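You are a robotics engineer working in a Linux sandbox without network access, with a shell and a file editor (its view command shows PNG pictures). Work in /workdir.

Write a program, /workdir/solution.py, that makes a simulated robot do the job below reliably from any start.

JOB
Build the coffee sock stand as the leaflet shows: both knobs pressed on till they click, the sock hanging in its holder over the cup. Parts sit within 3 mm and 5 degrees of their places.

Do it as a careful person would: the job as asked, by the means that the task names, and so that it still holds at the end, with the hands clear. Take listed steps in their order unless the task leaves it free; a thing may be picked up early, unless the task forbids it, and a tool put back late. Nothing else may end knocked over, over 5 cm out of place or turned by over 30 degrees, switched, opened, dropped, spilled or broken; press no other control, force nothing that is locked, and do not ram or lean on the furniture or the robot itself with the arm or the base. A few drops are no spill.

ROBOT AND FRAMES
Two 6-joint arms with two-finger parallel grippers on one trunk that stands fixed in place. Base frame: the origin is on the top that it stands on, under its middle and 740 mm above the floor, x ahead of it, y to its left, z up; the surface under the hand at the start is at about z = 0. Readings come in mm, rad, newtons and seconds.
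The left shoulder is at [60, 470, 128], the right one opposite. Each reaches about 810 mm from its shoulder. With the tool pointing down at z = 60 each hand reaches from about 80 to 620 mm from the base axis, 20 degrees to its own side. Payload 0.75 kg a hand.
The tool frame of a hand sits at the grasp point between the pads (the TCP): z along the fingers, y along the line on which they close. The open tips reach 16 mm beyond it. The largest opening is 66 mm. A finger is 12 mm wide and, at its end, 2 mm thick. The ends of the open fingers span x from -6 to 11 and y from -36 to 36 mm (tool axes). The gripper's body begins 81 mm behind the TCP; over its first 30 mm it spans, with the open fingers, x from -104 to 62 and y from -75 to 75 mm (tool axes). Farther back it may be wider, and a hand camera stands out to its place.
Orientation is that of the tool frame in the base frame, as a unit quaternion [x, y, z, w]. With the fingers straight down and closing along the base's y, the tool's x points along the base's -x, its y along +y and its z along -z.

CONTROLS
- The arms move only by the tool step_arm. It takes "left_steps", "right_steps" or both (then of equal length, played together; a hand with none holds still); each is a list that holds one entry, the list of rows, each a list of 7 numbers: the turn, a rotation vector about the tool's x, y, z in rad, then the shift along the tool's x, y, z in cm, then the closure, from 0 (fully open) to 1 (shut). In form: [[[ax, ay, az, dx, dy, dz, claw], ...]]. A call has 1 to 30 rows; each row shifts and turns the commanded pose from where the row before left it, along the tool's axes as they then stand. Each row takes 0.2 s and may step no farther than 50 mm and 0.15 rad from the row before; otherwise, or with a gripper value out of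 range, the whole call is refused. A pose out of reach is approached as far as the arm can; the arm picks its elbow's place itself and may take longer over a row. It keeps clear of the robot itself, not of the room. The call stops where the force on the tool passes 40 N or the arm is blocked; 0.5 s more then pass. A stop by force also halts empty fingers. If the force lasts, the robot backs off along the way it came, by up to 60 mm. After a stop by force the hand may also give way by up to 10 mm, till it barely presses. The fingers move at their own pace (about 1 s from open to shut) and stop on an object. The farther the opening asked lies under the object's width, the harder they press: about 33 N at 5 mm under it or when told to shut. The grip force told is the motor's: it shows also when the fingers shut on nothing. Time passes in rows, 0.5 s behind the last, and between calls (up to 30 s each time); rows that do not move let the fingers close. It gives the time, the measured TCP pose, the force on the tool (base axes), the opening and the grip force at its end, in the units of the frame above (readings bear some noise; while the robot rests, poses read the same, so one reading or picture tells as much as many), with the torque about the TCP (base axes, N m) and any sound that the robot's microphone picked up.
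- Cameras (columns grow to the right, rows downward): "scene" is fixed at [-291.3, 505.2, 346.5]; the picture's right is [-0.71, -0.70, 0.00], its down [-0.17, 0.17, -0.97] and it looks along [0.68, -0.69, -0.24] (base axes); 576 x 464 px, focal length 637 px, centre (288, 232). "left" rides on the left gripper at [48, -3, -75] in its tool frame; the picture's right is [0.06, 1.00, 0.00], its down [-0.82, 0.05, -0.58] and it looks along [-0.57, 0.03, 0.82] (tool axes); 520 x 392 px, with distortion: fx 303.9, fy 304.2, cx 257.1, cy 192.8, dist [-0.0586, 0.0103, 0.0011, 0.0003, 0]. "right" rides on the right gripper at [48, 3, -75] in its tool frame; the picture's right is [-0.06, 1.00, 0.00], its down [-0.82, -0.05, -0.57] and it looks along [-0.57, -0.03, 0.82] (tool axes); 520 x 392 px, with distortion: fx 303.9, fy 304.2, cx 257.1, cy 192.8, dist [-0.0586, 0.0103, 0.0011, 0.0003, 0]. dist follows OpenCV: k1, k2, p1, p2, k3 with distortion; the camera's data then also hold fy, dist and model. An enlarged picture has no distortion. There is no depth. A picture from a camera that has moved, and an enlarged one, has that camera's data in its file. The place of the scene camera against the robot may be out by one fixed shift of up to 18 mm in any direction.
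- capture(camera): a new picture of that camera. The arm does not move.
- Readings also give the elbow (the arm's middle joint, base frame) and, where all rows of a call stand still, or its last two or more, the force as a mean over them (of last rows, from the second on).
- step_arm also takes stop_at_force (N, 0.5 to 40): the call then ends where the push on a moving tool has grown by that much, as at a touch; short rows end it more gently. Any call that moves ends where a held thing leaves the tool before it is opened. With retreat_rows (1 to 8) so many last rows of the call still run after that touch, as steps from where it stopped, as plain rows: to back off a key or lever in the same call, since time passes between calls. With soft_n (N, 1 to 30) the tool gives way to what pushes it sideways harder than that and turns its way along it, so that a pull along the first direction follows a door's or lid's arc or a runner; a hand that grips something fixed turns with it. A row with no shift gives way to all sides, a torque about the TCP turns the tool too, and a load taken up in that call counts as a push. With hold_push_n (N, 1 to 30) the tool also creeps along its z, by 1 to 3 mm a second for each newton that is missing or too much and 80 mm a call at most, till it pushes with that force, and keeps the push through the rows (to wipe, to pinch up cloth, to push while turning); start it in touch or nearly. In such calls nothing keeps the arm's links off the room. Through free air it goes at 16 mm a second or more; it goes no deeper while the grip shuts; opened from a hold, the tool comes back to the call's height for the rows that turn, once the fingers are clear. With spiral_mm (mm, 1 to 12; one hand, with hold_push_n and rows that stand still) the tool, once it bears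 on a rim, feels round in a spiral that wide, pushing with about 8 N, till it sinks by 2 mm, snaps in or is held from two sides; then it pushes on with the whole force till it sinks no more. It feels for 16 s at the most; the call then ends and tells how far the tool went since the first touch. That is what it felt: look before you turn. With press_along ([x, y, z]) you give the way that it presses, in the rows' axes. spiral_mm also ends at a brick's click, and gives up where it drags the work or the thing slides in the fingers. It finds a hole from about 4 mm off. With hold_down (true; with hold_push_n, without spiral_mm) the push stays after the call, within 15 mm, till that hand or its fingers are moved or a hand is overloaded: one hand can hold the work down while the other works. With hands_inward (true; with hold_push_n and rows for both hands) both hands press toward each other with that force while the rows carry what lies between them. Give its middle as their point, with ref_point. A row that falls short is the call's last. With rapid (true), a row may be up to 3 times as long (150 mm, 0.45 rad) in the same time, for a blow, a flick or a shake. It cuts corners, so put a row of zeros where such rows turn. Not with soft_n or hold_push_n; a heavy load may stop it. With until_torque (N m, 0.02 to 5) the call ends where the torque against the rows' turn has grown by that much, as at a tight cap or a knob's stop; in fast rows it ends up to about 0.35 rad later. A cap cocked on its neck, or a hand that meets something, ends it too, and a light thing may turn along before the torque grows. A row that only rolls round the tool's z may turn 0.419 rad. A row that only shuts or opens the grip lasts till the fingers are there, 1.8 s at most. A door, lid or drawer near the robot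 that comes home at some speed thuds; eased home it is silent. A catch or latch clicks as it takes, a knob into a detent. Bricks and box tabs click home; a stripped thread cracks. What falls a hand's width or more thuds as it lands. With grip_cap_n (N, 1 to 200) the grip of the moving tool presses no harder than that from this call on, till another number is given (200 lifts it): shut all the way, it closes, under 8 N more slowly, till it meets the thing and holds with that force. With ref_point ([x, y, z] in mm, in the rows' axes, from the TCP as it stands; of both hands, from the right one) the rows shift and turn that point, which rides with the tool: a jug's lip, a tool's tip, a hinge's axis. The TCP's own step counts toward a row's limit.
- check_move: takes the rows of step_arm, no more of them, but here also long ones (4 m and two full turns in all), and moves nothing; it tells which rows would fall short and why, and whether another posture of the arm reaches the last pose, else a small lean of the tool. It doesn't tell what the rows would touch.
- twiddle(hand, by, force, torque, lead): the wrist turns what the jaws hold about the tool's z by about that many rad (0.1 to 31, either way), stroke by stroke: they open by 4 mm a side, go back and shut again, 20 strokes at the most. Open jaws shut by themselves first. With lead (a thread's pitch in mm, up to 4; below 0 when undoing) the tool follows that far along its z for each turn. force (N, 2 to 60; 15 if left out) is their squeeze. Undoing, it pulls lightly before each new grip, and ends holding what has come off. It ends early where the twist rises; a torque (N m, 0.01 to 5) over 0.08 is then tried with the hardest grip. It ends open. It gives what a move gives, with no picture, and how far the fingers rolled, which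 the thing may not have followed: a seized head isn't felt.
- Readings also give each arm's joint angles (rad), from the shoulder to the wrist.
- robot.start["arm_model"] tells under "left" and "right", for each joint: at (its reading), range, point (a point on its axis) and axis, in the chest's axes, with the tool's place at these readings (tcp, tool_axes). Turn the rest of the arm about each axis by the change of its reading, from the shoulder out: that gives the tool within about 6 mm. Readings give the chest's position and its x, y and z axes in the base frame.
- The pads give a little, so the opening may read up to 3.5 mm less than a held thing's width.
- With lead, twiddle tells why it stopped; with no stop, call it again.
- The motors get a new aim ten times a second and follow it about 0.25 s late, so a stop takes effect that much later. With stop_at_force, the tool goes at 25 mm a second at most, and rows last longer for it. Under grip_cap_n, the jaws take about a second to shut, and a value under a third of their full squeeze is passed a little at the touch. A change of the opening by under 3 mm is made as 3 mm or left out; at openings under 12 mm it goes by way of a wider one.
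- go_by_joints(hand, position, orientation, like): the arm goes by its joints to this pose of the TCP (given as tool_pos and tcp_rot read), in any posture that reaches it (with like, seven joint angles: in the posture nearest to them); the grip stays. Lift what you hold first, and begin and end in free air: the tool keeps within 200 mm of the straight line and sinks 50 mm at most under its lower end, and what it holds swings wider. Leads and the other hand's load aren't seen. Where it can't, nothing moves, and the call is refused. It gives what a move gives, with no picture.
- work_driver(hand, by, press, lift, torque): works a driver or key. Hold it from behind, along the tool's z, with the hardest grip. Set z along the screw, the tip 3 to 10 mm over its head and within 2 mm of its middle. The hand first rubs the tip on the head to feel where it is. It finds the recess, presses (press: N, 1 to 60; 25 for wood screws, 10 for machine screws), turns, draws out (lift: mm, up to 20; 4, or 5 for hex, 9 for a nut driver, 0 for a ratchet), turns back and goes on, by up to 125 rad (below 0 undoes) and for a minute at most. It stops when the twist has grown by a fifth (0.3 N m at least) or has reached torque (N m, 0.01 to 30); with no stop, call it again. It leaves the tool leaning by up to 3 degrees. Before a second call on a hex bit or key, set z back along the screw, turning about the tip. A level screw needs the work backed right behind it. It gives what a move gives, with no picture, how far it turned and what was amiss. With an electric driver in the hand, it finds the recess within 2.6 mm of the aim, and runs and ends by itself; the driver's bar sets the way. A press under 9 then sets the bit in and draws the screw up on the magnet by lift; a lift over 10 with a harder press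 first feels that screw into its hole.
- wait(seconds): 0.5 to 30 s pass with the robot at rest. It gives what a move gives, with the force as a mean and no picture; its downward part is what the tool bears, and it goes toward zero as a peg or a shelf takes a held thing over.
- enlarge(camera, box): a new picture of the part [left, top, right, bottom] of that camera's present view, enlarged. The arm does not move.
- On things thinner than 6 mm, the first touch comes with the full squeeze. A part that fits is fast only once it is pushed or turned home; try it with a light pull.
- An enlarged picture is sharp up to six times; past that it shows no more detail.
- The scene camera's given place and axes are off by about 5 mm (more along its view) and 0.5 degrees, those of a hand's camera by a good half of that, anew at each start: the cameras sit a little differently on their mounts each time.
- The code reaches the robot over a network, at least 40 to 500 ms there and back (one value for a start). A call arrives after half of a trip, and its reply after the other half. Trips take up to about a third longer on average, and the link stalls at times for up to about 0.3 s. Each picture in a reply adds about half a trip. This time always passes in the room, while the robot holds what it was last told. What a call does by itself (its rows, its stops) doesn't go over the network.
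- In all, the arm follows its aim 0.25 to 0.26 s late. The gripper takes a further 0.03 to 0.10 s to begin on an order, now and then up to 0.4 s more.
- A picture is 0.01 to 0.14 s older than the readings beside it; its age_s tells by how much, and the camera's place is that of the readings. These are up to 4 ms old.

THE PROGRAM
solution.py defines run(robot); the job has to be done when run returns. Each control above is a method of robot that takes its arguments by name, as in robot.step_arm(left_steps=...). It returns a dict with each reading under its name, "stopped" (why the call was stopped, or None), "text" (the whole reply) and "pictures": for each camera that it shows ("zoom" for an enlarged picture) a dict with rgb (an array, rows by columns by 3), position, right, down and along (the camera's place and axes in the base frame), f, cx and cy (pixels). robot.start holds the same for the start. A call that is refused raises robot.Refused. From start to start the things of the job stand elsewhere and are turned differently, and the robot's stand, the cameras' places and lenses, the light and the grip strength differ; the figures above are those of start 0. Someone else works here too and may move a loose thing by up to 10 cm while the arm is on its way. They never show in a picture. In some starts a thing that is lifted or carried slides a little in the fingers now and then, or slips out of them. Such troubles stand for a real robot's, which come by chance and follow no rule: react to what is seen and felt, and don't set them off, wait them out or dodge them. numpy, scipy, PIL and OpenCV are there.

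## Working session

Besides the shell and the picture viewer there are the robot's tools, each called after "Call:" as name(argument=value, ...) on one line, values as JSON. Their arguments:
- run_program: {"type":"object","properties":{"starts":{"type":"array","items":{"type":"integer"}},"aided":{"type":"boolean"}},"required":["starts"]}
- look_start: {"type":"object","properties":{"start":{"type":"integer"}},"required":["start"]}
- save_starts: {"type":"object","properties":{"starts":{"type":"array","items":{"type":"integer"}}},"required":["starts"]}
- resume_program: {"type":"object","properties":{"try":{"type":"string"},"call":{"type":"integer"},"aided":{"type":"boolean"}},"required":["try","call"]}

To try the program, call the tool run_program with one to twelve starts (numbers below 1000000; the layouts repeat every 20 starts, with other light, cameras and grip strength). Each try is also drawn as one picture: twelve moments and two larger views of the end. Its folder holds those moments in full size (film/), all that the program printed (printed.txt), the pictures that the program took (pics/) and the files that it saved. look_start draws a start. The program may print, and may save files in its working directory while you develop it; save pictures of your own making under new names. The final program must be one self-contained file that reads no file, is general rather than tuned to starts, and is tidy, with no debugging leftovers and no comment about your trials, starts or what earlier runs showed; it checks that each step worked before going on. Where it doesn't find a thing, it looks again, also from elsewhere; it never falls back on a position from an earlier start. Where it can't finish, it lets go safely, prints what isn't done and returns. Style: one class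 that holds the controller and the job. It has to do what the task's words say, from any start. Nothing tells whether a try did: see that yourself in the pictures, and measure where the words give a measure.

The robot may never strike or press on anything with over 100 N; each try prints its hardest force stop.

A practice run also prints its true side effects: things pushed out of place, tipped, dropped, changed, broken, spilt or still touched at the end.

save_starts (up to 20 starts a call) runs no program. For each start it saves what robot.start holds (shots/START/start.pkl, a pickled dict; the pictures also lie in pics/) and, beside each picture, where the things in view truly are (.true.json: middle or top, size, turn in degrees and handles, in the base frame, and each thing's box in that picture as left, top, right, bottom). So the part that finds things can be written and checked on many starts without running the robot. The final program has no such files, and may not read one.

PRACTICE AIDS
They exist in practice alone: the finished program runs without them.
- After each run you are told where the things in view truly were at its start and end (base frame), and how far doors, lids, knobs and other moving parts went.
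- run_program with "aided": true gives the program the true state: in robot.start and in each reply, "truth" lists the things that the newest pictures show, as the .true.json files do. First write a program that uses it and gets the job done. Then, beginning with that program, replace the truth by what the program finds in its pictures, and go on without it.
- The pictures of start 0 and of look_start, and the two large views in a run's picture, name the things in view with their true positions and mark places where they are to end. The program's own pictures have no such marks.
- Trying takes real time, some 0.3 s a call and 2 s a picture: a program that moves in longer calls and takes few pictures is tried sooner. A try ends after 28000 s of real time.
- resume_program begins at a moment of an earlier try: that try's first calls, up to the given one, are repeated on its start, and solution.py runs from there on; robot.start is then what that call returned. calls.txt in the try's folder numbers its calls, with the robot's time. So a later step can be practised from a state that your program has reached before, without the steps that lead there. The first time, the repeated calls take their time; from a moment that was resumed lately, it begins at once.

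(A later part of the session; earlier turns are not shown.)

```bash
cd /workdir/work; cat src/50_core.py
```

```text
# ---------------------------------------------------------------------------
# The controller and the job
# ---------------------------------------------------------------------------

FRICTION = np.array([2.0, 9.0, 5.0, 3.0, 3.0, 4.0]) / 1000     # half of each joint's dead band, rad
STIFFNESS = np.array([43.0, 265.0, 227.0, 10.4, 37.0, 10.4]) * 1000     # N mm per rad
JERK = np.array([0.9, 3.0, 1.5, 1.5, 1.5, 2.0]) / 1000         # how far off a joint stops, rad
SHOULDER = np.eye(6)[1]
HOVER = 15.0                            # how far over the rim of its place a part is first lined up, mm
WORK_AHEAD, WORK_TURN = 235.0, 19.0     # where the base is easiest to build on: mm, degrees
OFFSET = np.radians([0.8, 0.8, 0.8, 3.0, 1.5, 3.0])            # how far off a joint may read
WOBBLE = np.radians([0.08, 0.12, 0.12, 0.35, 0.25, 0.35])      # and how much that changes as it moves

# What is allowed for, step by step, when a held or a resting thing is not where it was:
# mm across and up, degrees of lean and spin.
SLIDES = [(0, 0, 0, 0), (1, 1, 1.5, 1.5), (4, 4, 6, 6)]
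SHIFTS = [(0, 0, 0, 0), (1.5, 0.3, 0.3, 1.5), (6, 1, 1, 6), (0, 6, 6, 0)]


class StandBuilder:
    """One Kalman filter holds the errors of both arms' joints and cameras and the poses of all
    things; every look at a thing improves them all. Moves are planned on that model.
    A step that goes wrong raises RuntimeError."""

    def __init__(self, robot):
        self.robot = robot
        self.cover = np.zeros((0, 0))
        self.things, self.heard = [], ""
        self.ground, self.fixtures = UNSEEN, [(MAST, np.eye(4))]
        self.left, self.right = self.arms = [make_arm(robot.start, hand) for hand in HANDS]
        self.note(robot.start)
        for arm in self.arms:
            picture = robot.start["pictures"][arm.name]
            read = pose(robot.start[f"{arm.name}_tool_pos"],
                        Rotation.from_quat(robot.start[f"{arm.name}_tcp_rot"]).as_matrix())
            arm.mount, arm.lens = inverse(read) @ camera_pose(picture), picture
            arm.aim, arm.side, arm.closure = arm.read.copy(), np.zeros(6), 0.0
            arm.offset, arm.wobble, arm.load = np.zeros(6), np.zeros(6), None
            arm.offset_at, arm.wobble_at = self.claim(OFFSET), self.claim(WOBBLE)
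            arm.shoulder_at, arm.mount_at = self.claim([3.0] * 3), self.claim([0.005] * 3 + [2.5] * 3)
            inward = -np.sign(arm.shoulder[1]) * 45
            arm.rest = pose(arm.shoulder + 230 * direction(inward) + 200 * UP, tool_axes(inward, 80))
        self.base, self.cup, self.holder, self.sock = map(self.add, ("base", "cup", "holder", "sock"))
        self.posts, self.knobs = ([self.add(name), self.add(name)] for name in ("post", "knob"))
        self.boards = [self.add("post board", tuple(self.posts)), self.add("sock board", (self.holder, self.sock))]
        self.steps, self.stand_in_doubt = [], False

    # ----- what is known -----

    def claim(self, spreads):
        """Adds unknowns to the filter and gives their place in it."""
        size = len(self.cover)
        self.cover = block_diag(self.cover, np.diag(np.square(spreads)))
        return slice(size, len(self.cover))

    def add(self, name, carries=()):
        thing = Bag(name=name, **vars(KINDS[name]), skin=skin(KINDS[name].shape), at=self.claim([0.0] * 6),
                    pose=np.eye(4), found=False, arm=None, home=None, seat=None, tries=0, carries=carries)
        thing.obstacle = [] if carries else thing.shape
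        self.things.append(thing)
        return thing

    def suppose(self, thing, frame, arm=None, slack=20.0, height=1.0, lean=0.3, spin=15.0):
        """Forgets what was seen of a thing and takes it to be about there, in that hand or at rest."""
        thing.arm, thing.pose = arm, inverse(self.tool(arm)) @ frame if arm else frame
        self.cover[thing.at, :] = self.cover[:, thing.at] = 0
        self.loosen(thing, slack, height, lean, spin)

    def loosen(self, thing, slack, height, lean, spin):
        """Allows for a thing having moved by about so much: mm across and up, degrees of lean and spin."""
        frame = self.where(thing)
        back = np.linalg.inv(frame_twists(frame, self.tool(thing.arm)[:3, 3] if thing.arm else frame[:3, 3]))
        own = back * [*np.radians([lean, lean, spin]), slack, slack, height]
        self.cover[thing.at, thing.at] += own @ own.T

    def angles(self, arm):
        return arm.read + arm.offset + arm.wobble

    def tool(self, arm):
        return chain(arm, self.angles(arm)).tool

    def where(self, thing):
        return self.tool(thing.arm) @ thing.pose if thing.arm else thing.pose

    def outline(self, thing):
        return carry(self.where(thing), thing.skin)

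    def other(self, arm):
        return self.right if arm is self.left else self.left

    def free_arms(self, place):
        """The arms with an empty hand, the one nearer to this place first."""
        return sorted((arm for arm in self.arms if not arm.load), key=lambda arm: np.linalg.norm(place - arm.shoulder))

    def slopes(self, arm, thing):
        """How each unknown turns and shifts the thing as this hand's camera sees it."""
        frame = self.where(thing)
        pivot, slopes = frame[:3, 3], np.zeros((6, len(self.cover)))
        if thing.at:
            slopes[:, thing.at] = frame_twists(frame, pivot)
        slopes[:, arm.mount_at] = -frame_twists(self.tool(arm) @ arm.mount, pivot)
        for mover, sign in ((arm, -1), (thing.arm, 1)):
            if mover:
                joints = chain(mover, self.angles(mover))
                for at in (mover.offset_at, mover.wobble_at):
                    slopes[:, at] += sign * twists(joints.axes, joints.points, pivot)
                slopes[3:, mover.shoulder_at] += sign * np.eye(3)
        return slopes

    def learn(self, arm, thing, fit):
        """Takes a fit into the filter. The errors of its edge points are largely shared,
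        and the size in a picture tells the distance only roughly."""
        frame, points = self.where(thing), np.vstack([edges.points for edges in fit.found])
        middle, extent = points.mean(0), np.linalg.norm(np.ptp(points, axis=0))
        depth = (middle - (self.tool(arm) @ arm.mount)[:3, 3]) * (0.003 + 1 / extent)
        lever = frame_twists(pose(middle), frame[:3, 3])
        bias = block_diag(np.eye(3) * 0.004 ** 2, np.eye(3) * 0.15 ** 2 + np.outer(depth, depth))
        miss = np.concatenate([turn_vector(fit.pose @ inverse(frame)), fit.pose[:3, 3] - frame[:3, 3]])
        noise = fit.cover * max(1, fit.count / 30) + lever @ bias @ lever.T
        return self.update(self.slopes(arm, thing), miss, noise * max(1, 0.7 / fit.support) ** 4)

    def update(self, slopes, miss, noise):
        """One step of the filter; false, and no change, if the news lies too far from what was expected."""
        spread = slopes @ self.cover @ slopes.T + noise
        if miss @ np.linalg.solve(spread, miss) > 25:
            return False
        gain = np.linalg.solve(spread, slopes @ self.cover).T
        self.cover = self.cover - gain @ spread @ gain.T
        change = gain @ miss
        for arm in self.arms:
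            arm.offset = arm.offset + change[arm.offset_at]
            arm.wobble = arm.wobble + change[arm.wobble_at]
            arm.shoulder = arm.shoulder + change[arm.shoulder_at]
            arm.mount = nudged(arm.mount, change[arm.mount_at])
        for thing in self.things:
            thing.pose = nudged(thing.pose, change[thing.at])
        return True

    def shake(self, arm, amount):
        """Lets the changing part of an arm's errors fade from memory."""
        kept, at = np.exp(-amount), arm.wobble_at
        arm.wobble = arm.wobble * kept
        self.cover[at, :] *= kept
        self.cover[:, at] *= kept
        self.cover[at, at] += np.diag((1 - kept ** 2) * WOBBLE ** 2)

    def floors(self):
        return [(self.ground, np.eye(4)), *((board.shape, board.pose) for board in self.boards if board.found)]

    def bodies(self, but=()):
        """Shape and pose of all that stands on the floors, except these things and arms."""
        skipped = {id(each) for each in but}
        bodies = self.fixtures + [(each.obstacle, self.where(each)) for each in self.things
                                  if each.found and id(each) not in skipped]
        for arm in self.arms:
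            if id(arm) not in skipped:
                joints = chain(arm, self.angles(arm))
                bodies += [(PALM + fingers(arm.width), joints.tool), (links(joints), np.eye(4))]
        return bodies

    # ----- looking -----

    def picture(self, arm, points=None):
        """A picture from the hand's camera, enlarged on these points where that gains anything."""
        if points is not None:
            whole = camera_view(arm.lens, self.tool(arm) @ arm.mount)
            pixels = np.clip(project(whole, points), 0, whole.size)
            sharpest = whole.focal[0] / np.linalg.norm(points.mean(0) - whole.eye) / 3.5
            size = whole.size * max(1 / 6, sharpest, *((np.ptp(pixels, axis=0) + 10) / whole.size))
            if size[0] < 0.8 * whole.size[0]:
                corner = np.clip((pixels.min(0) + pixels.max(0) - size) / 2, 0.5, whole.size - size - 0.5)
                box = [float(v) for v in (*corner, *(corner + size))]
                return self.robot.enlarge(camera=arm.name, box=box)["pictures"]["zoom"]
        return self.robot.capture(camera=arm.name)["pictures"][arm.name]

    def doubt(self, arm, thing):
        """How far the thing may lean, be turned and be shifted from where this camera expects it."""
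        slopes = self.slopes(arm, thing)
        spread = 3 * np.sqrt(np.diag(slopes @ self.cover @ slopes.T))
        return Bag(lean=np.degrees(spread[:2].max()) + 1, spin=np.degrees(spread[2]) + 1, slack=spread[3:].max() + 1)

    def measure(self, arm, thing, pictures, wariness=0.0, new=False):
        """Fits a thing in pictures that this hand has just taken; true if it is there."""
        views = [make_view(picture, self.tool(arm) @ arm.mount) for picture in pictures]
        others = self.bodies([thing] if thing.at else self.arms)
        doubt, guess = self.doubt(arm, thing), self.where(thing)
        fit = fit_shape(views, thing.shape, guess, others, min(doubt.slack, 6), doubt.lean, doubt.spin)
        if doubt.slack > 4 and fit.support < 0.8:
            guess = slide_shape(views[0], thing.shape, guess, others, min(doubt.slack, 15 if new else 60))[1]
            guess = fit_shape(views, thing.shape, guess, others, 6, doubt.lean, doubt.spin).pose
            second = fit_shape(views, thing.shape, guess, others, min(doubt.slack, 6), doubt.lean, doubt.spin)
            fit = max(fit, second, key=lambda each: each.support * each.count)
        fit.views, self.fit = views, fit
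        if new and hasattr(thing, "handle") and fit.telling < 12:
            return False
        return fit.support > thing.proof + wariness and fit.count > 20 and self.learn(arm, thing, fit)

    def follow(self, arm, thing, pictures, wariness=0.0):
        """Measures a thing; if it is not where it was, allows for its having moved a little."""
        known = self.cover.copy()
        for moved, more in zip(SLIDES if thing.arm else SHIFTS, (0, 0.08, 0.11, 0.2)):
            self.loosen(thing, *moved)
            if self.measure(arm, thing, pictures, max(wariness, more)):
                return True
        self.cover = known
        return False

    def shows(self, arm, thing):
        """Whether enough of a thing should be in this hand's view to measure it."""
        view = camera_view(arm.lens, self.tool(arm) @ arm.mount)
        return len(visible_edges(view, thing.shape, self.where(thing), self.bodies([thing]), 2.0).points) > 30

    def watch(self, arm, things, points, wariness=0.0):
        """Measures those things that show in one picture, enlarged on the points; true if all do."""
        shown = [thing for thing in things if self.shows(arm, thing)]
        pictures = [self.picture(arm, points)] if shown else []
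        return sum(self.follow(arm, thing, pictures, wariness) for thing in shown) == len(things)

    def look(self, arm, thing):
        return self.watch(arm, [thing], around(self.outline(thing), self.doubt(arm, thing).slack + 5))

    def measure_fingers(self, arm, picture):
        """The fingers in a picture tell how the camera sits on the hand."""
        own = Bag(name="fingers", shape=fingers(arm.width), proof=0.45, pose=np.eye(4), arm=arm, at=None)
        return self.measure(arm, own, [picture])

    # ----- moving -----

    def note(self, reply):
        for arm in self.arms:
            arm.read = arm.zero + arm.sense * np.array(reply[f"{arm.name}_joint angles"])[JOINTS]
            arm.width = max(reply[f"{arm.name}_gripper_width"], 0.0)
            arm.force = np.array(reply[f"{arm.name}_contact_force"], float)
        self.reply, self.heard = reply, self.heard + str(reply.get("heard", ""))

    def send(self, arm, aims, **options):
        """Runs the arm through these aims for its joints."""
        for first in range(0, len(aims), 30):
            part, before = aims[first:first + 30], arm.read
            rows = rows_through([chain(arm, aim).tool for aim in (arm.aim, *part)], arm.closure)
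            self.note(self.robot.step_arm(**{f"{arm.name}_steps": [rows]}, **options))
            self.shake(arm, 0.02 + 2 * np.linalg.norm(arm.read - before))
            arm.aim = part[-1]
            if self.reply["stopped"] or "out of reach" in self.reply["text"] or np.abs(arm.aim - arm.read).max() > 0.4:
                arm.aim, arm.side = arm.read.copy(), np.zeros(6)
                raise RuntimeError(f"the {arm.name} arm was stopped: {self.reply['stopped'] or 'it fell short'}")

    def reaches(self, arm, path):
        """Whether the robot would follow this path of true joint angles to its end."""
        aims = np.array(path[::-1 - len(path) // 30][::-1]) + arm.aim - self.angles(arm)
        rows = rows_through([chain(arm, aim).tool for aim in (arm.aim, *aims)], arm.closure)
        return "short" not in self.robot.check_move(**{f"{arm.name}_steps": [rows]})["text"]

    def steer(self, arm, path):
        """Follows a path of true joint angles, each joint's aim leading by its friction."""
        aims, aim, last = [], arm.aim, self.angles(arm)
        for angles in path:
            side = np.clip(arm.side + (angles - last) / 0.0015, -1, 1)
            aim = aim + angles - last + FRICTION * (side - arm.side)
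            aims.append(aim)
            last, arm.side = angles, side
        self.send(arm, aims + aims[-1:])

    def glide(self, arm, goal, pace=15.0):
        """Moves the tool on a straight line, by about pace mm a row."""
        path = [arm_angles(arm, frame) for frame in line(self.tool(arm), goal, pace)]
        if min(joint_room(arm, angles) for angles in path) < -0.09:
            raise RuntimeError(f"the {arm.name} hand does not reach there")
        self.steer(arm, path)

    def settle(self, arm, goal, within, points=((0, 0, 0),), hover=0.0):
        """Brings these points of the tool to their places at the goal, by as few joints as will do,
        for each one sticks and slips. With hover, the tool stays about so far above, lined up for
        its shoulder alone to lower it. True if that is met within so many mm."""
        for _ in range(10):
            now, lever = self.angles(arm), self.lever(arm)
            joints = chain(arm, now + SHOULDER * hover / lever)
            spots, share = carry(joints.tool, points), len(points) ** -0.5
            miss = np.concatenate([share * (carry(goal, points) - spots).ravel(),
                                   20 * turn_vector(goal @ inverse(joints.tool)), [0]])
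            if np.linalg.norm(miss) > 35:
                raise RuntimeError(f"the {arm.name} hand is far from its aim")
            slopes = np.vstack([*(share * twists(joints.axes, joints.points, spot)[3:] for spot in spots),
                                20 * joints.axes.T, SHOULDER * lever * (0.15 if hover else 0)])
            moves = []
            for used in (list(each) for count in range(7) for each in combinations(range(6), count)):
                move = np.zeros(6)
                move[used] = np.linalg.lstsq(slopes[:, used], miss, rcond=None)[0]
                left, move[1] = miss - slopes @ move, 0 if hover else move[1]
                if not move.any() and np.linalg.norm(left[:-4]) < within and left @ left < 4 * within ** 2:
                    return True
                jerk = JERK * (move != 0) + 0.2 * FRICTION * (move * arm.side < 0)
                moves.append((left @ left + np.sum((slopes * jerk) ** 2), move))
            move = min(moves, key=lambda each: each[0])[1]
            if not move.any():
                return True
            self.steer(arm, sweep(arm, [now, now + move], 6.0))
            if np.linalg.norm(arm.force) > 26:
                raise RuntimeError(f"the {arm.name} hand has met something")
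        return False

    def lever(self, arm):
        return np.linalg.norm((self.tool(arm)[:3, 3] - arm.shoulder)[:2])

    def sink(self, arm, depth, spare, guide=None):
        """Lowers the tool by its shoulder alone, calling the guide before each step.
        Where something is in the way, the aim runs ahead by spare mm at most."""
        bottom, moving = self.tool(arm)[2, 3] - depth, False
        for _ in range(40):
            if self.tool(arm)[2, 3] < bottom + 1 or spare <= 0:
                break
            if guide:
                guide()
            now, before, lever = self.angles(arm), self.tool(arm)[2, 3], self.lever(arm)
            step = np.clip(before - bottom + 0.5, 1, 4 if guide else 6)
            self.steer(arm, [now + SHOULDER * share * step / lever for share in (0.33, 0.67, 1)])
            if moving or arm.aim[1] - arm.read[1] > 2 * FRICTION[1]:
                spare -= step - (before - self.tool(arm)[2, 3])
            moving = moving or (self.angles(arm) - now) @ SHOULDER * lever > 1.5

    def feed(self, arm, goal, points, depth, spare):
        """Lowers these points of the tool through their places at the goal and so much deeper.
        Till they are there, they are lined up after each step, for the joints wander."""
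        def height():
            return np.mean(carry(self.tool(arm), points) - carry(goal, points), 0)[2]

        def guide():
            if height() > -1:
                self.settle(arm, goal, 1.1, points, hover=max(height(), 0.5))

        self.sink(arm, height() + depth, spare, guide)

    def relax(self, arm):
        """Takes back whatever push the arm has built up."""
        lead = np.clip(arm.aim - arm.read, -FRICTION, FRICTION)
        arm.side = lead / FRICTION
        self.send(arm, list(np.linspace(arm.aim, arm.read + lead, 4)[1:]))

    def set_width(self, arm, width):
        closure = float(np.clip(1 - width / OPEN_WIDTH, 0, 1))
        if closure != arm.closure:
            arm.closure = closure
            self.send(arm, [arm.aim] * 7)

    def gaps(self, arm, path, width=None, load=None, but=()):
        """The least gaps of the arm, with a load (thing, pose in the hand), to the floors,
        to what stands on them, and to the arm's own foot."""
        points = skin(PALM + fingers(arm.width if width is None else width))
        margins = np.clip(0.1 * (5 - points[:, 2]), 0, 8)
        if load:
            points = np.vstack([points, carry(load[1], load[0].skin)])
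            margins, but = np.concatenate([margins, np.zeros(len(load[0].skin))]), [*but, load[0]]
        postures = [chain(arm, angles) for angles in path]
        hand = np.vstack([carry(joints.tool, points) for joints in postures])
        swept = np.vstack([hand, *map(link_middles, postures)])
        margins = np.concatenate([np.tile(margins, len(path)), np.tile(LINK_RADII, len(path))])
        return np.array([*(min(np.min(distances(shape, frame, swept) - margins) for shape, frame in bodies)
                           for bodies in (self.floors(), self.bodies([arm, *but]))),
                         distances(ARM_FOOT, pose(arm.shoulder * [1, 1, 0]), hand).min()])

    def travel(self, arm, goal):
        """Takes the tool to a pose by a way that keeps clear of everything."""
        load = (arm.load, arm.load.pose) if arm.load else None
        start, end = self.angles(arm), arm_angles(arm, goal)
        needed = np.minimum([21, 21, 12], self.gaps(arm, [start, end], load=load)) - 1
        clear = (sweep(arm, stops, 25.0, eased=True) for share in (1.0, 0.5) for stops in ways(arm, start, end)
                 if np.all(self.gaps(arm, sweep(arm, stops, 20.0), load=load) >= np.minimum(needed, share * needed)))
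        for path in islice(clear, 5 if joint_room(arm, end) > -0.09 else 0):
            if self.reaches(arm, path):
                return self.steer(arm, path)
        raise RuntimeError(f"the {arm.name} arm finds no free way")

    def park(self, arm):
        if np.linalg.norm((self.tool(arm) - arm.rest)[:3, 3]) > 30:
            self.travel(arm, arm.rest)

    def take_view(self, arm, points, but=(), distance=230.0, dip=50.0, aside=0.0, keep_off=20.0, anew=False):
        """Brings the hand's camera to where it sees these points about so, past its own fingers,
        and with anew from another side than now; false if there is no such place."""
        spot, points = (points.min(0) + points.max(0)) / 2, points[::1 + len(points) // 80]
        ahead, now = heading(spot - arm.shoulder) + aside, heading(spot - (self.tool(arm) @ arm.mount)[:3, 3])
        others, best = self.bodies([arm, *but]), (np.inf, None, None)
        choices = [(abs(aside) / 60 + abs(steeper) / 20 + 2 * np.log(farther) + abs(raised - 10) / 60 + 0.2 * (width == 0),
                    aside, steeper, farther, raised, width)
                   for aside in range(-120, 121, 15) if not anew or 50 < abs(wrap(ahead + aside - now)) < 130
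                   for steeper in (0, -10, 10, -20, 20) for farther in (1, 1.2, 1.5)
                   for raised in (3, 10, 17) for width in (OPEN_WIDTH, 0)]
        for cost, aside, steeper, farther, raised, width in sorted(choices):
            if cost >= best[0]:
                break
            axes = tool_axes(ahead + aside, dip + steeper + 35 - raised)
            eye = spot - distance * farther * direction(ahead + aside, dip + steeper)
            tool = pose(eye - axes @ arm.mount[:3, 3], axes)
            angles, view = arm_angles(arm, tool), camera_view(arm.lens, tool @ arm.mount)
            if joint_room(arm, angles) < 0.05:
                continue
            depth = cast([*others, (fingers(width), tool)], eye, unit(points - eye))[0]
            cost += 6 * np.mean((depth < np.linalg.norm(points - eye, axis=1) - 3) | ~inside(view, project(view, points), 10))
            if cost < best[0] and self.gaps(arm, [angles], width).min() > keep_off:
                best = cost, tool, width
        if best[1] is not None:
            self.set_width(arm, best[2])
            self.travel(arm, best[1])
        return best[1] is not None
```

```bash
cd /workdir/work; cat src/60_find.py src/70_hands.py
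```

```text
    # ----- finding -----

    def room(self, thing, frame):
        """How far a thing would be from all others if it stood there."""
        points = carry(frame, thing.skin)
        return min(distances(shape, place, points).min() for shape, place in self.bodies([thing, *self.arms]))

    def crowding(self, thing, points):
        """The share of these points that lie in or close to other things."""
        return np.mean(np.min([distances(shape, place, points) for shape, place in self.bodies([thing])], 0) < 3)

    def level(self, thing, frame, margin=0.0):
        """The height of the floor under a thing standing there; nan if it straddles a board's edge."""
        points = carry(frame, thing.skin)
        foot = points[points[:, 2] < points[:, 2].min() + 2] * [1, 1, 0] + UP * BOARD_TOP / 2
        gaps = np.min([distances(board.shape, board.pose, foot) for board in self.boards], 0)
        return BOARD_TOP if gaps.max() < -0.8 * margin else 0.0 if gaps.min() > margin else np.nan

    def lay(self, thing):
        """Takes a newly found thing to rest on the floor beneath it, if that fits how it was seen."""
        level, rest, frame = self.level(thing, thing.pose), thing.rest, thing.pose
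        if not thing.laid and not np.isnan(level):
            slopes = np.zeros((3, len(self.cover)))
            slopes[:, thing.at] = frame_twists(frame, frame[:3, 3])[[0, 1, 5]]
            miss = [*turn_between(frame[:3, :3] @ rest.pose[2, :3], UP)[:2], level + rest.pose[2, 3] - frame[2, 3]]
            thing.laid = self.update(slopes, np.array(miss), np.diag(np.square([*np.radians([rest.lean] * 2), rest.play])))

    def spot(self, arm, thing, picture, middle, radius):
        """Searches a whole picture for a thing, and tests the likeliest places in enlarged ones.
        Only a thing that was once in a hand may lie tipped over."""
        view, others = make_view(picture, self.tool(arm) @ arm.mount), self.bodies([thing])
        rests = thing.rests[:1] if thing.home is None else thing.rests
        tries = [each for rest in rests for each in search_shape(view, thing, rest, others, middle, radius)]
        tested, on_table = [], thing is self.base or bool(thing.carries)
        for each in sorted(tries, key=lambda each: -each.score):
            if each.score < 0.14 or len(tested) == 4:
                break
            frame, points = each.pose, carry(each.pose, thing.skin)
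            if (any(np.abs(points - earlier).max() < 25 for earlier in tested)
                    or exposure(view, each.rest.sketch or thing.shape, frame, others) < 0.7
                    or not on_table and self.crowding(thing, points) > 0.2):
                continue
            tested.append(points)
            if each.rest.sketch:
                points = np.vstack([carry(frame @ pose(yaw=yaw), thing.skin) for yaw in range(0, 360, 45)])
            elif fit_shape([view], thing.shape, frame, others, 8, 5, 12).support < 0.4:
                continue
            enlarged = self.picture(arm, around(points, 20))
            if each.rest.sketch:
                frame = turn_to_handle(make_view(enlarged, view.frame), thing, frame, others)
            elif len(each.rest.twins) > 1:
                frame = likeliest_twin(make_view(enlarged, view.frame), thing.shape, frame, each.rest, others).pose
            known = thing.pose, self.cover.copy()
            if on_table:
                self.suppose(thing, shifted(frame, -BOARD_TOP / 2 * UP), slack=40)
            else:
                self.suppose(thing, frame, slack=40, height=5 + each.rest.play, lean=each.rest.lean)
            thing.score = each.score
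            if self.measure(arm, thing, [enlarged], 0.03, new=True):
                thing.found, thing.laid, thing.rest = True, False, each.rest
                return
            thing.pose, self.cover = known

    def find(self, things, near=None):
        """Looks over the table from one place after another till these things are found."""
        patch = np.array([(x, y, 0) for x in range(-150, 151, 50) for y in range(-150, 151, 50)])
        places = [(self.left, (300, -20, 0)), (self.left, (300, 190, 0)),
                  (self.right, (300, -290, 0)), (self.right, (300, -40, 0))]
        if near is not None:
            places.insert(0, (self.free_arms(near)[0], near * [1, 1, 0]))
        for aside, dip in ((0, 65), (40, 55), (-40, 55), (15, 45)):
            for arm, place in places:
                self.park(self.other(arm))
                if arm.load or not self.take_view(arm, place + patch, (), 400, dip, aside):
                    continue
                picture = self.picture(arm)
                for thing in things:
                    carried = [each.pose[:3, 3] for each in thing.carries if each.found]
                    if not thing.found and len(carried) == len(thing.carries):
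                        self.spot(arm, thing, picture, *((np.mean(carried, 0), 140) if carried else (place, 230)))
                if all(thing.found for thing in things):
                    return
        raise RuntimeError("not found: " + ", ".join(thing.name for thing in things if not thing.found))

    def examine(self, thing):
        """Has a close look at where a thing should be, if need be from two sides; true if it is there."""
        views = [(arm, aside) for arm in self.free_arms(thing.pose[:3, 3]) for aside in (0, 45, -45)]
        looks, distance = 0, 280 if thing is self.base else 230
        for arm, aside in views:
            self.park(self.other(arm))
            if self.take_view(arm, self.outline(thing), [thing], distance, 55, aside):
                looks += 1
                if self.look(arm, thing):
                    return True
                if looks == 2:
                    break
        return False

    def locate(self, thing):
        """Makes sure of where a thing is that is in no hand, and searches for it if it has gone."""
        for _ in range(3):
            thing.found = True
            thing.found = self.examine(thing)
            if thing.found:
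                return self.lay(thing)
            self.find([thing], thing.pose[:3, 3])
            self.lay(thing)
        raise RuntimeError(f"the {thing.name} is not seen well")

    def stand_back(self, arm):
        self.measure_fingers(arm, arm.lens)
        self.glide(arm, shifted(self.tool(arm), 40 * UP - 50 * direction(np.degrees(arm.read[0]))))
        self.park(arm)

    def survey(self):
        """Finds the kit, then lets both hands look at the base, which tells how their joints read."""
        self.find([self.base, *self.posts, self.cup, *self.knobs, self.holder, self.sock, *self.boards])
        for board in self.boards:
            quarters = [board.pose @ pose(yaw=yaw) for yaw in range(0, 360, 90)]
            frame = min(quarters, key=lambda frame: sum(
                np.linalg.norm(carry(frame, board.places) - each.pose[:3, 3], axis=1).min() for each in board.carries))
            board.obstacle = [Bag(**{**vars(part), "frame": inverse(board.pose) @ frame @ part.frame})
                              for part in board.fittings]
        farthest = max(self.outline(thing)[:, 0].max() for thing in (self.base, *self.boards))
        self.fixtures.append((LEAFLET, pose((farthest + 15, 0, 0))))
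        self.ground = TABLE
        for arm in self.arms[::-1]:
            self.park(self.other(arm))
            for aside in (-35, 35):
                if self.take_view(arm, self.outline(self.base), [self.base], 270, 55, aside):
                    picture = self.picture(arm)
                    self.measure_fingers(arm, picture)
                    self.follow(arm, self.base, [picture])
        for thing in (*self.posts, self.cup, *self.knobs, self.holder, self.sock):
            self.lay(thing)
        self.posts.sort(key=lambda post: abs(post.pose[1, 3] - self.base.pose[1, 3]))

    # ----- taking and setting down -----

    def risk(self, arm, thing, tool, lift):
        """How close the hand comes to other things when it takes or leaves a thing in this pose."""
        path = [arm_angles(arm, stop) for stop in (*stops_at(tool, lift), tool @ pose((0, 0, -STAND_OFF / 2)))]
        gaps = self.gaps(arm, path, thing.opening, but=[thing, self.other(arm)])
        return np.inf if gaps.min() < 0.3 else np.sum([0, 6, 2] * np.maximum(1 - gaps / 15, 0) ** 2)

    def plan(self, thing, start, goals, rise):
        """The easiest arm, grasp and goal for taking a thing from the start to one of the goals."""
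        efforts, risks = {}, {}

        def rate(known, arm, tool, lift):
            key = (arm.name, lift, (tool.round(2) + 0.0).tobytes())
            if key not in known:
                known[key] = effort(arm, tool, lift) if known is efforts else self.risk(arm, thing, tool, lift)
            return known[key]

        choices = []
        for arm in self.free_arms(start[:3, 3]):
            for hold in thing.grasps:
                take = (arm, start @ hold.pose, thing.lift)
                if rate(efforts, *take) < np.inf:
                    for goal in goals:
                        put = (arm, goal @ hold.pose, rise)
                        choices.append((hold.cost + 0.6 * rate(efforts, *take) + rate(efforts, *put), take, put, hold, goal))
        best = Bag(cost=np.inf)
        for cost, take, put, hold, goal in sorted(choices, key=lambda each: each[0]):
            if cost >= best.cost:
                break
            cost += rate(risks, *take)
            if cost < best.cost and cost + rate(risks, *put) < best.cost:
                best = Bag(cost=cost + rate(risks, *put), arm=take[0], hold=hold.pose, goal=goal)
        return best

    def stop_over(self, thing, goals, rise):
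        """The best plan for setting a thing down turned, so that the next grasp takes it to a goal."""
        best, middle = Bag(total=np.inf), self.outline(thing).mean(0)
        for shift in ((0, 0, 0), *(30 * direction(a) for a in range(0, 360, 90))):
            for spin in range(0, 360, 30):
                via = shifted(turned(thing.pose, np.radians(spin) * UP, middle), shift)
                if self.room(thing, via) > 12 and self.level(thing, via, 5) == self.level(thing, thing.pose):
                    onward = self.plan(thing, via, goals, rise).cost
                    if onward < best.total:
                        first = self.plan(thing, thing.pose, [via], thing.lift)
                        first.total = first.cost + onward
                        best = min(best, first, key=lambda each: each.total)
            if best.total < 4:
                break
        return best

    def take(self, arm, thing, hold):
        """Grips a thing and lifts it free."""
        self.park(self.other(arm))
        self.set_width(arm, thing.opening)
        expected = self.outline(thing)
        self.travel(arm, thing.pose @ hold @ pose((0, 0, -STAND_OFF)))
        if not self.look(arm, thing) or np.abs(self.outline(thing) - expected).max() > 20:
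            raise RuntimeError(f"the {thing.name} is no longer where it was")
        self.glide(arm, thing.pose @ hold @ pose((0, 0, -thing.near - 3)))
        if not self.look(arm, thing):
            self.draw_back(arm, thing)
            raise RuntimeError(f"the {thing.name} is no longer where it was")
        self.settle(arm, thing.pose @ hold @ pose((0, 0, -thing.near)), 2.0)
        self.glide(arm, thing.pose @ hold @ pose((0, 0, -2)), 5)
        self.settle(arm, thing.pose @ hold, 1.5)
        self.set_width(arm, 0)
        self.relax(arm)
        if not self.gripped(arm, thing):
            self.draw_back(arm, thing)
            raise RuntimeError(f"the fingers missed the {thing.name}")
        held = inverse(self.tool(arm)) @ thing.pose
        held[1, 3] -= carry(held, hold[:3, 3])[1]
        if thing.home is None or np.linalg.norm((thing.pose - self.base.pose)[:2, 3]) > SPAN + 10:
            thing.home = thing.pose
        thing.seat, arm.load = None, thing
        self.suppose(thing, self.tool(arm) @ held, arm, slack=1.5, height=1.5, lean=2, spin=3)
        top = shifted(self.tool(arm), thing.lift * UP)
        self.glide(arm, top, 8)
        if self.tool(arm)[2, 3] < top[2, 3] - 5:
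            self.glide(arm, top, 8)
        self.check_hold(arm)

    def gripped(self, arm, thing):
        return arm.width > 2.5 and abs(arm.width - thing.width) < 4.5

    def check_hold(self, arm):
        """Makes sure that the load is still in the fingers, and measures how it sits there; true if
        that is seen. Where it is not, or seems to have slid far, the other hand has a look, too."""
        thing, eye, before = arm.load, self.other(arm), self.outline(arm.load)
        if arm.width < 2.5:
            raise RuntimeError(f"the {thing.name} has slipped out of the fingers")
        self.loosen(thing, 0.3, 0.3, 0.3, 0.3)
        seen = self.look(arm, thing) or self.look_wide(arm, thing)
        if thing is not self.base and (not seen or np.abs(self.outline(thing) - before).max() > 15):
            self.loosen(thing, 2, 2, 6, 6)
            if self.take_view(eye, self.outline(thing), [thing], 280, 35, keep_off=35):
                seen = self.look(eye, thing) or self.look_wide(eye, thing) or seen
                self.park(eye)
        return seen

    def look_wide(self, arm, thing):
        """Looks at a load, allowing for its having slid or swung far."""
        known = self.cover.copy()
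        self.loosen(thing, 6, 6, 12, 12)
        if self.look(arm, thing):
            return True
        self.cover = known
        return False

    def draw_back(self, arm, thing):
        """Opens the fingers and takes them back along their length, as far as the arm reaches."""
        self.set_width(arm, thing.opening)
        goals = [self.tool(arm) @ pose((0, 0, -back)) for back in np.arange(STAND_OFF, 0, -10)]
        self.glide(arm, next((goal for goal in goals if joint_room(arm, arm_angles(arm, goal)) > 0), goals[-1]), 10)

    def let_go(self, arm, frame):
        """Opens the fingers on a load that now rests there, and draws the hand back."""
        thing = arm.load
        self.relax(arm)
        arm.load = None
        self.suppose(thing, frame, slack=1.5, height=1.0, lean=0.7, spin=3)
        self.draw_back(arm, thing)

    def lower(self, arm, frame):
        """Lowers the load till it rests about there, and lets it go."""
        thing = arm.load
        self.sink(arm, self.where(thing)[2, 3] - frame[2, 3] + 2, 4)
        now = self.where(thing)
        spin = turn_vector(now @ inverse(frame)) * UP
        self.let_go(arm, shifted(turned(frame, spin, frame[:3, 3]), (now - frame)[:3, 3] * [1, 1, 0]))
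        self.loosen(thing, 3, 0, 0, 3)

    def set_down(self, arm, frame):
        thing = arm.load
        self.travel(arm, shifted(frame, thing.lift * UP) @ inverse(thing.pose))
        self.check_hold(arm)
        over = shifted(frame, (thing.entry + 5) * UP) @ inverse(thing.pose)
        self.glide(arm, over, 8)
        self.settle(arm, over, 1.0, [thing.pose[:3, 3]])
        self.glide(arm, shifted(frame, 5 * UP) @ inverse(thing.pose), 4)
        self.lower(arm, frame)

    def put_back(self, arm):
        """Sets the load down where it came from, as nearly as it stood as the arm allows."""
        thing = arm.load
        floor = carry(thing.home, thing.skin)[:, 2].min()
        for lean in np.radians([0, 12, -12, 25, -25, 45, -45, 90, -90]):
            for spin in sorted(thing.spins, key=lambda spin: abs(wrap(spin))):
                tool = thing.home @ pose(yaw=spin) @ inverse(thing.pose) @ pose(axes=turn([0, lean, 0]))
                tool = shifted(tool, (floor - carry(tool @ thing.pose, thing.skin)[:, 2].min()) * UP)
                if effort(arm, tool, thing.lift) < 10 and self.risk(arm, thing, tool, thing.lift) < np.inf:
                    return self.set_down(arm, tool @ thing.pose)
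        self.set_down(arm, thing.home)

    def press(self, arm, lowest):
        """Pushes straight down, harder and harder, till there is a click or the tool slides too low."""
        joints, start = chain(arm, self.angles(arm)), arm.aim
        levers = twists(joints.axes, joints.points, joints.tool[:3, 3])[5]
        for force in range(4, 60, 3):
            height = self.tool(arm)[2, 3]
            spent = (joints.tool[2, 3] - height) / np.sum(levers ** 2 / STIFFNESS)
            if self.clicked() or height < lowest or force - spent > 35:
                break
            self.send(arm, list(np.linspace(arm.aim, start - force * levers / STIFFNESS, 4)[1:]))

    def press_home(self, knob, seat):
        """Presses on a knob that sits loose on its pin, with a finger tip on each side of its crown.
        The hand stands as steeply as the arm allows, or the tips would slide off."""
        def tool(arm, dip, height):
            top = carry(knob.pose, (KNOB_CROWN + height) * UP)
            return pose(top, tool_axes(heading(top - arm.shoulder), dip)) @ pose((-3, 0, -16))

        arm, dip = next(((arm, dip) for dip in range(86, 60, -2) for arm in self.free_arms(knob.pose[:3, 3])
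                         if joint_room(arm, arm_angles(arm, tool(arm, dip, 12))) > 0.28), (None, 0))
        if not arm:
            raise RuntimeError("no way to press the knob")
        self.park(self.other(arm))
        self.travel(arm, tool(arm, dip - 8, 32))
        self.set_width(arm, 13)
        if not self.look(arm, knob):
            raise RuntimeError("the knob is no longer where it was")
        self.glide(arm, tool(arm, dip, 12), 6)
        self.look(arm, knob)
        self.feed(arm, tool(arm, dip, 2), [(0, 0, 16)], 1, 5)
        try:
            self.press(arm, tool(arm, dip, -9)[2, 3])
        finally:
            if self.clicked():
                knob.seat = seat
                self.suppose(knob, self.place(seat), slack=1, spin=1)
            self.relax(arm)
            self.set_width(arm, knob.opening)
            self.glide(arm, tool(arm, dip - 8, 32), 8)
        if not knob.seat:
            raise RuntimeError("the knob did not click")

    def clicked(self):
        return "snap" in self.heard or "click" in self.heard

    def check_load(self, arm):
        """After a slip: lets go of a load that has fallen, or that hangs over a place for it,
        and measures one that the fingers have caught in mid-air."""
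        thing, frame = arm.load, upright(self.where(arm.load))
        places = [thing.home, *(self.place(seat) for each, seat in self.steps[1:] if each is thing)]
        heights = [place[2, 3] for place in places if np.linalg.norm((place - frame)[:2, 3]) < 10]
        if arm.width < 2.5:
            heights.append(np.nan_to_num(self.level(thing, frame)) + thing.rest.pose[2, 3])
        if heights:
            self.let_go(arm, shifted(frame, (heights[0] - frame[2, 3]) * UP))
            self.loosen(thing, 5, 2, 1, 10)
        else:
            self.loosen(thing, 3, 15, 6, 6)
            self.check_hold(arm)

    def recover(self):
        """Brings the empty hands clear after a mishap; a load that is still in its hand stays there."""
        for arm in self.arms:
            self.relax(arm)
            if arm.load and not self.gripped(arm, arm.load):
                self.check_load(arm)
        for arm in self.arms:
            if not arm.load:
                self.park(arm)
```

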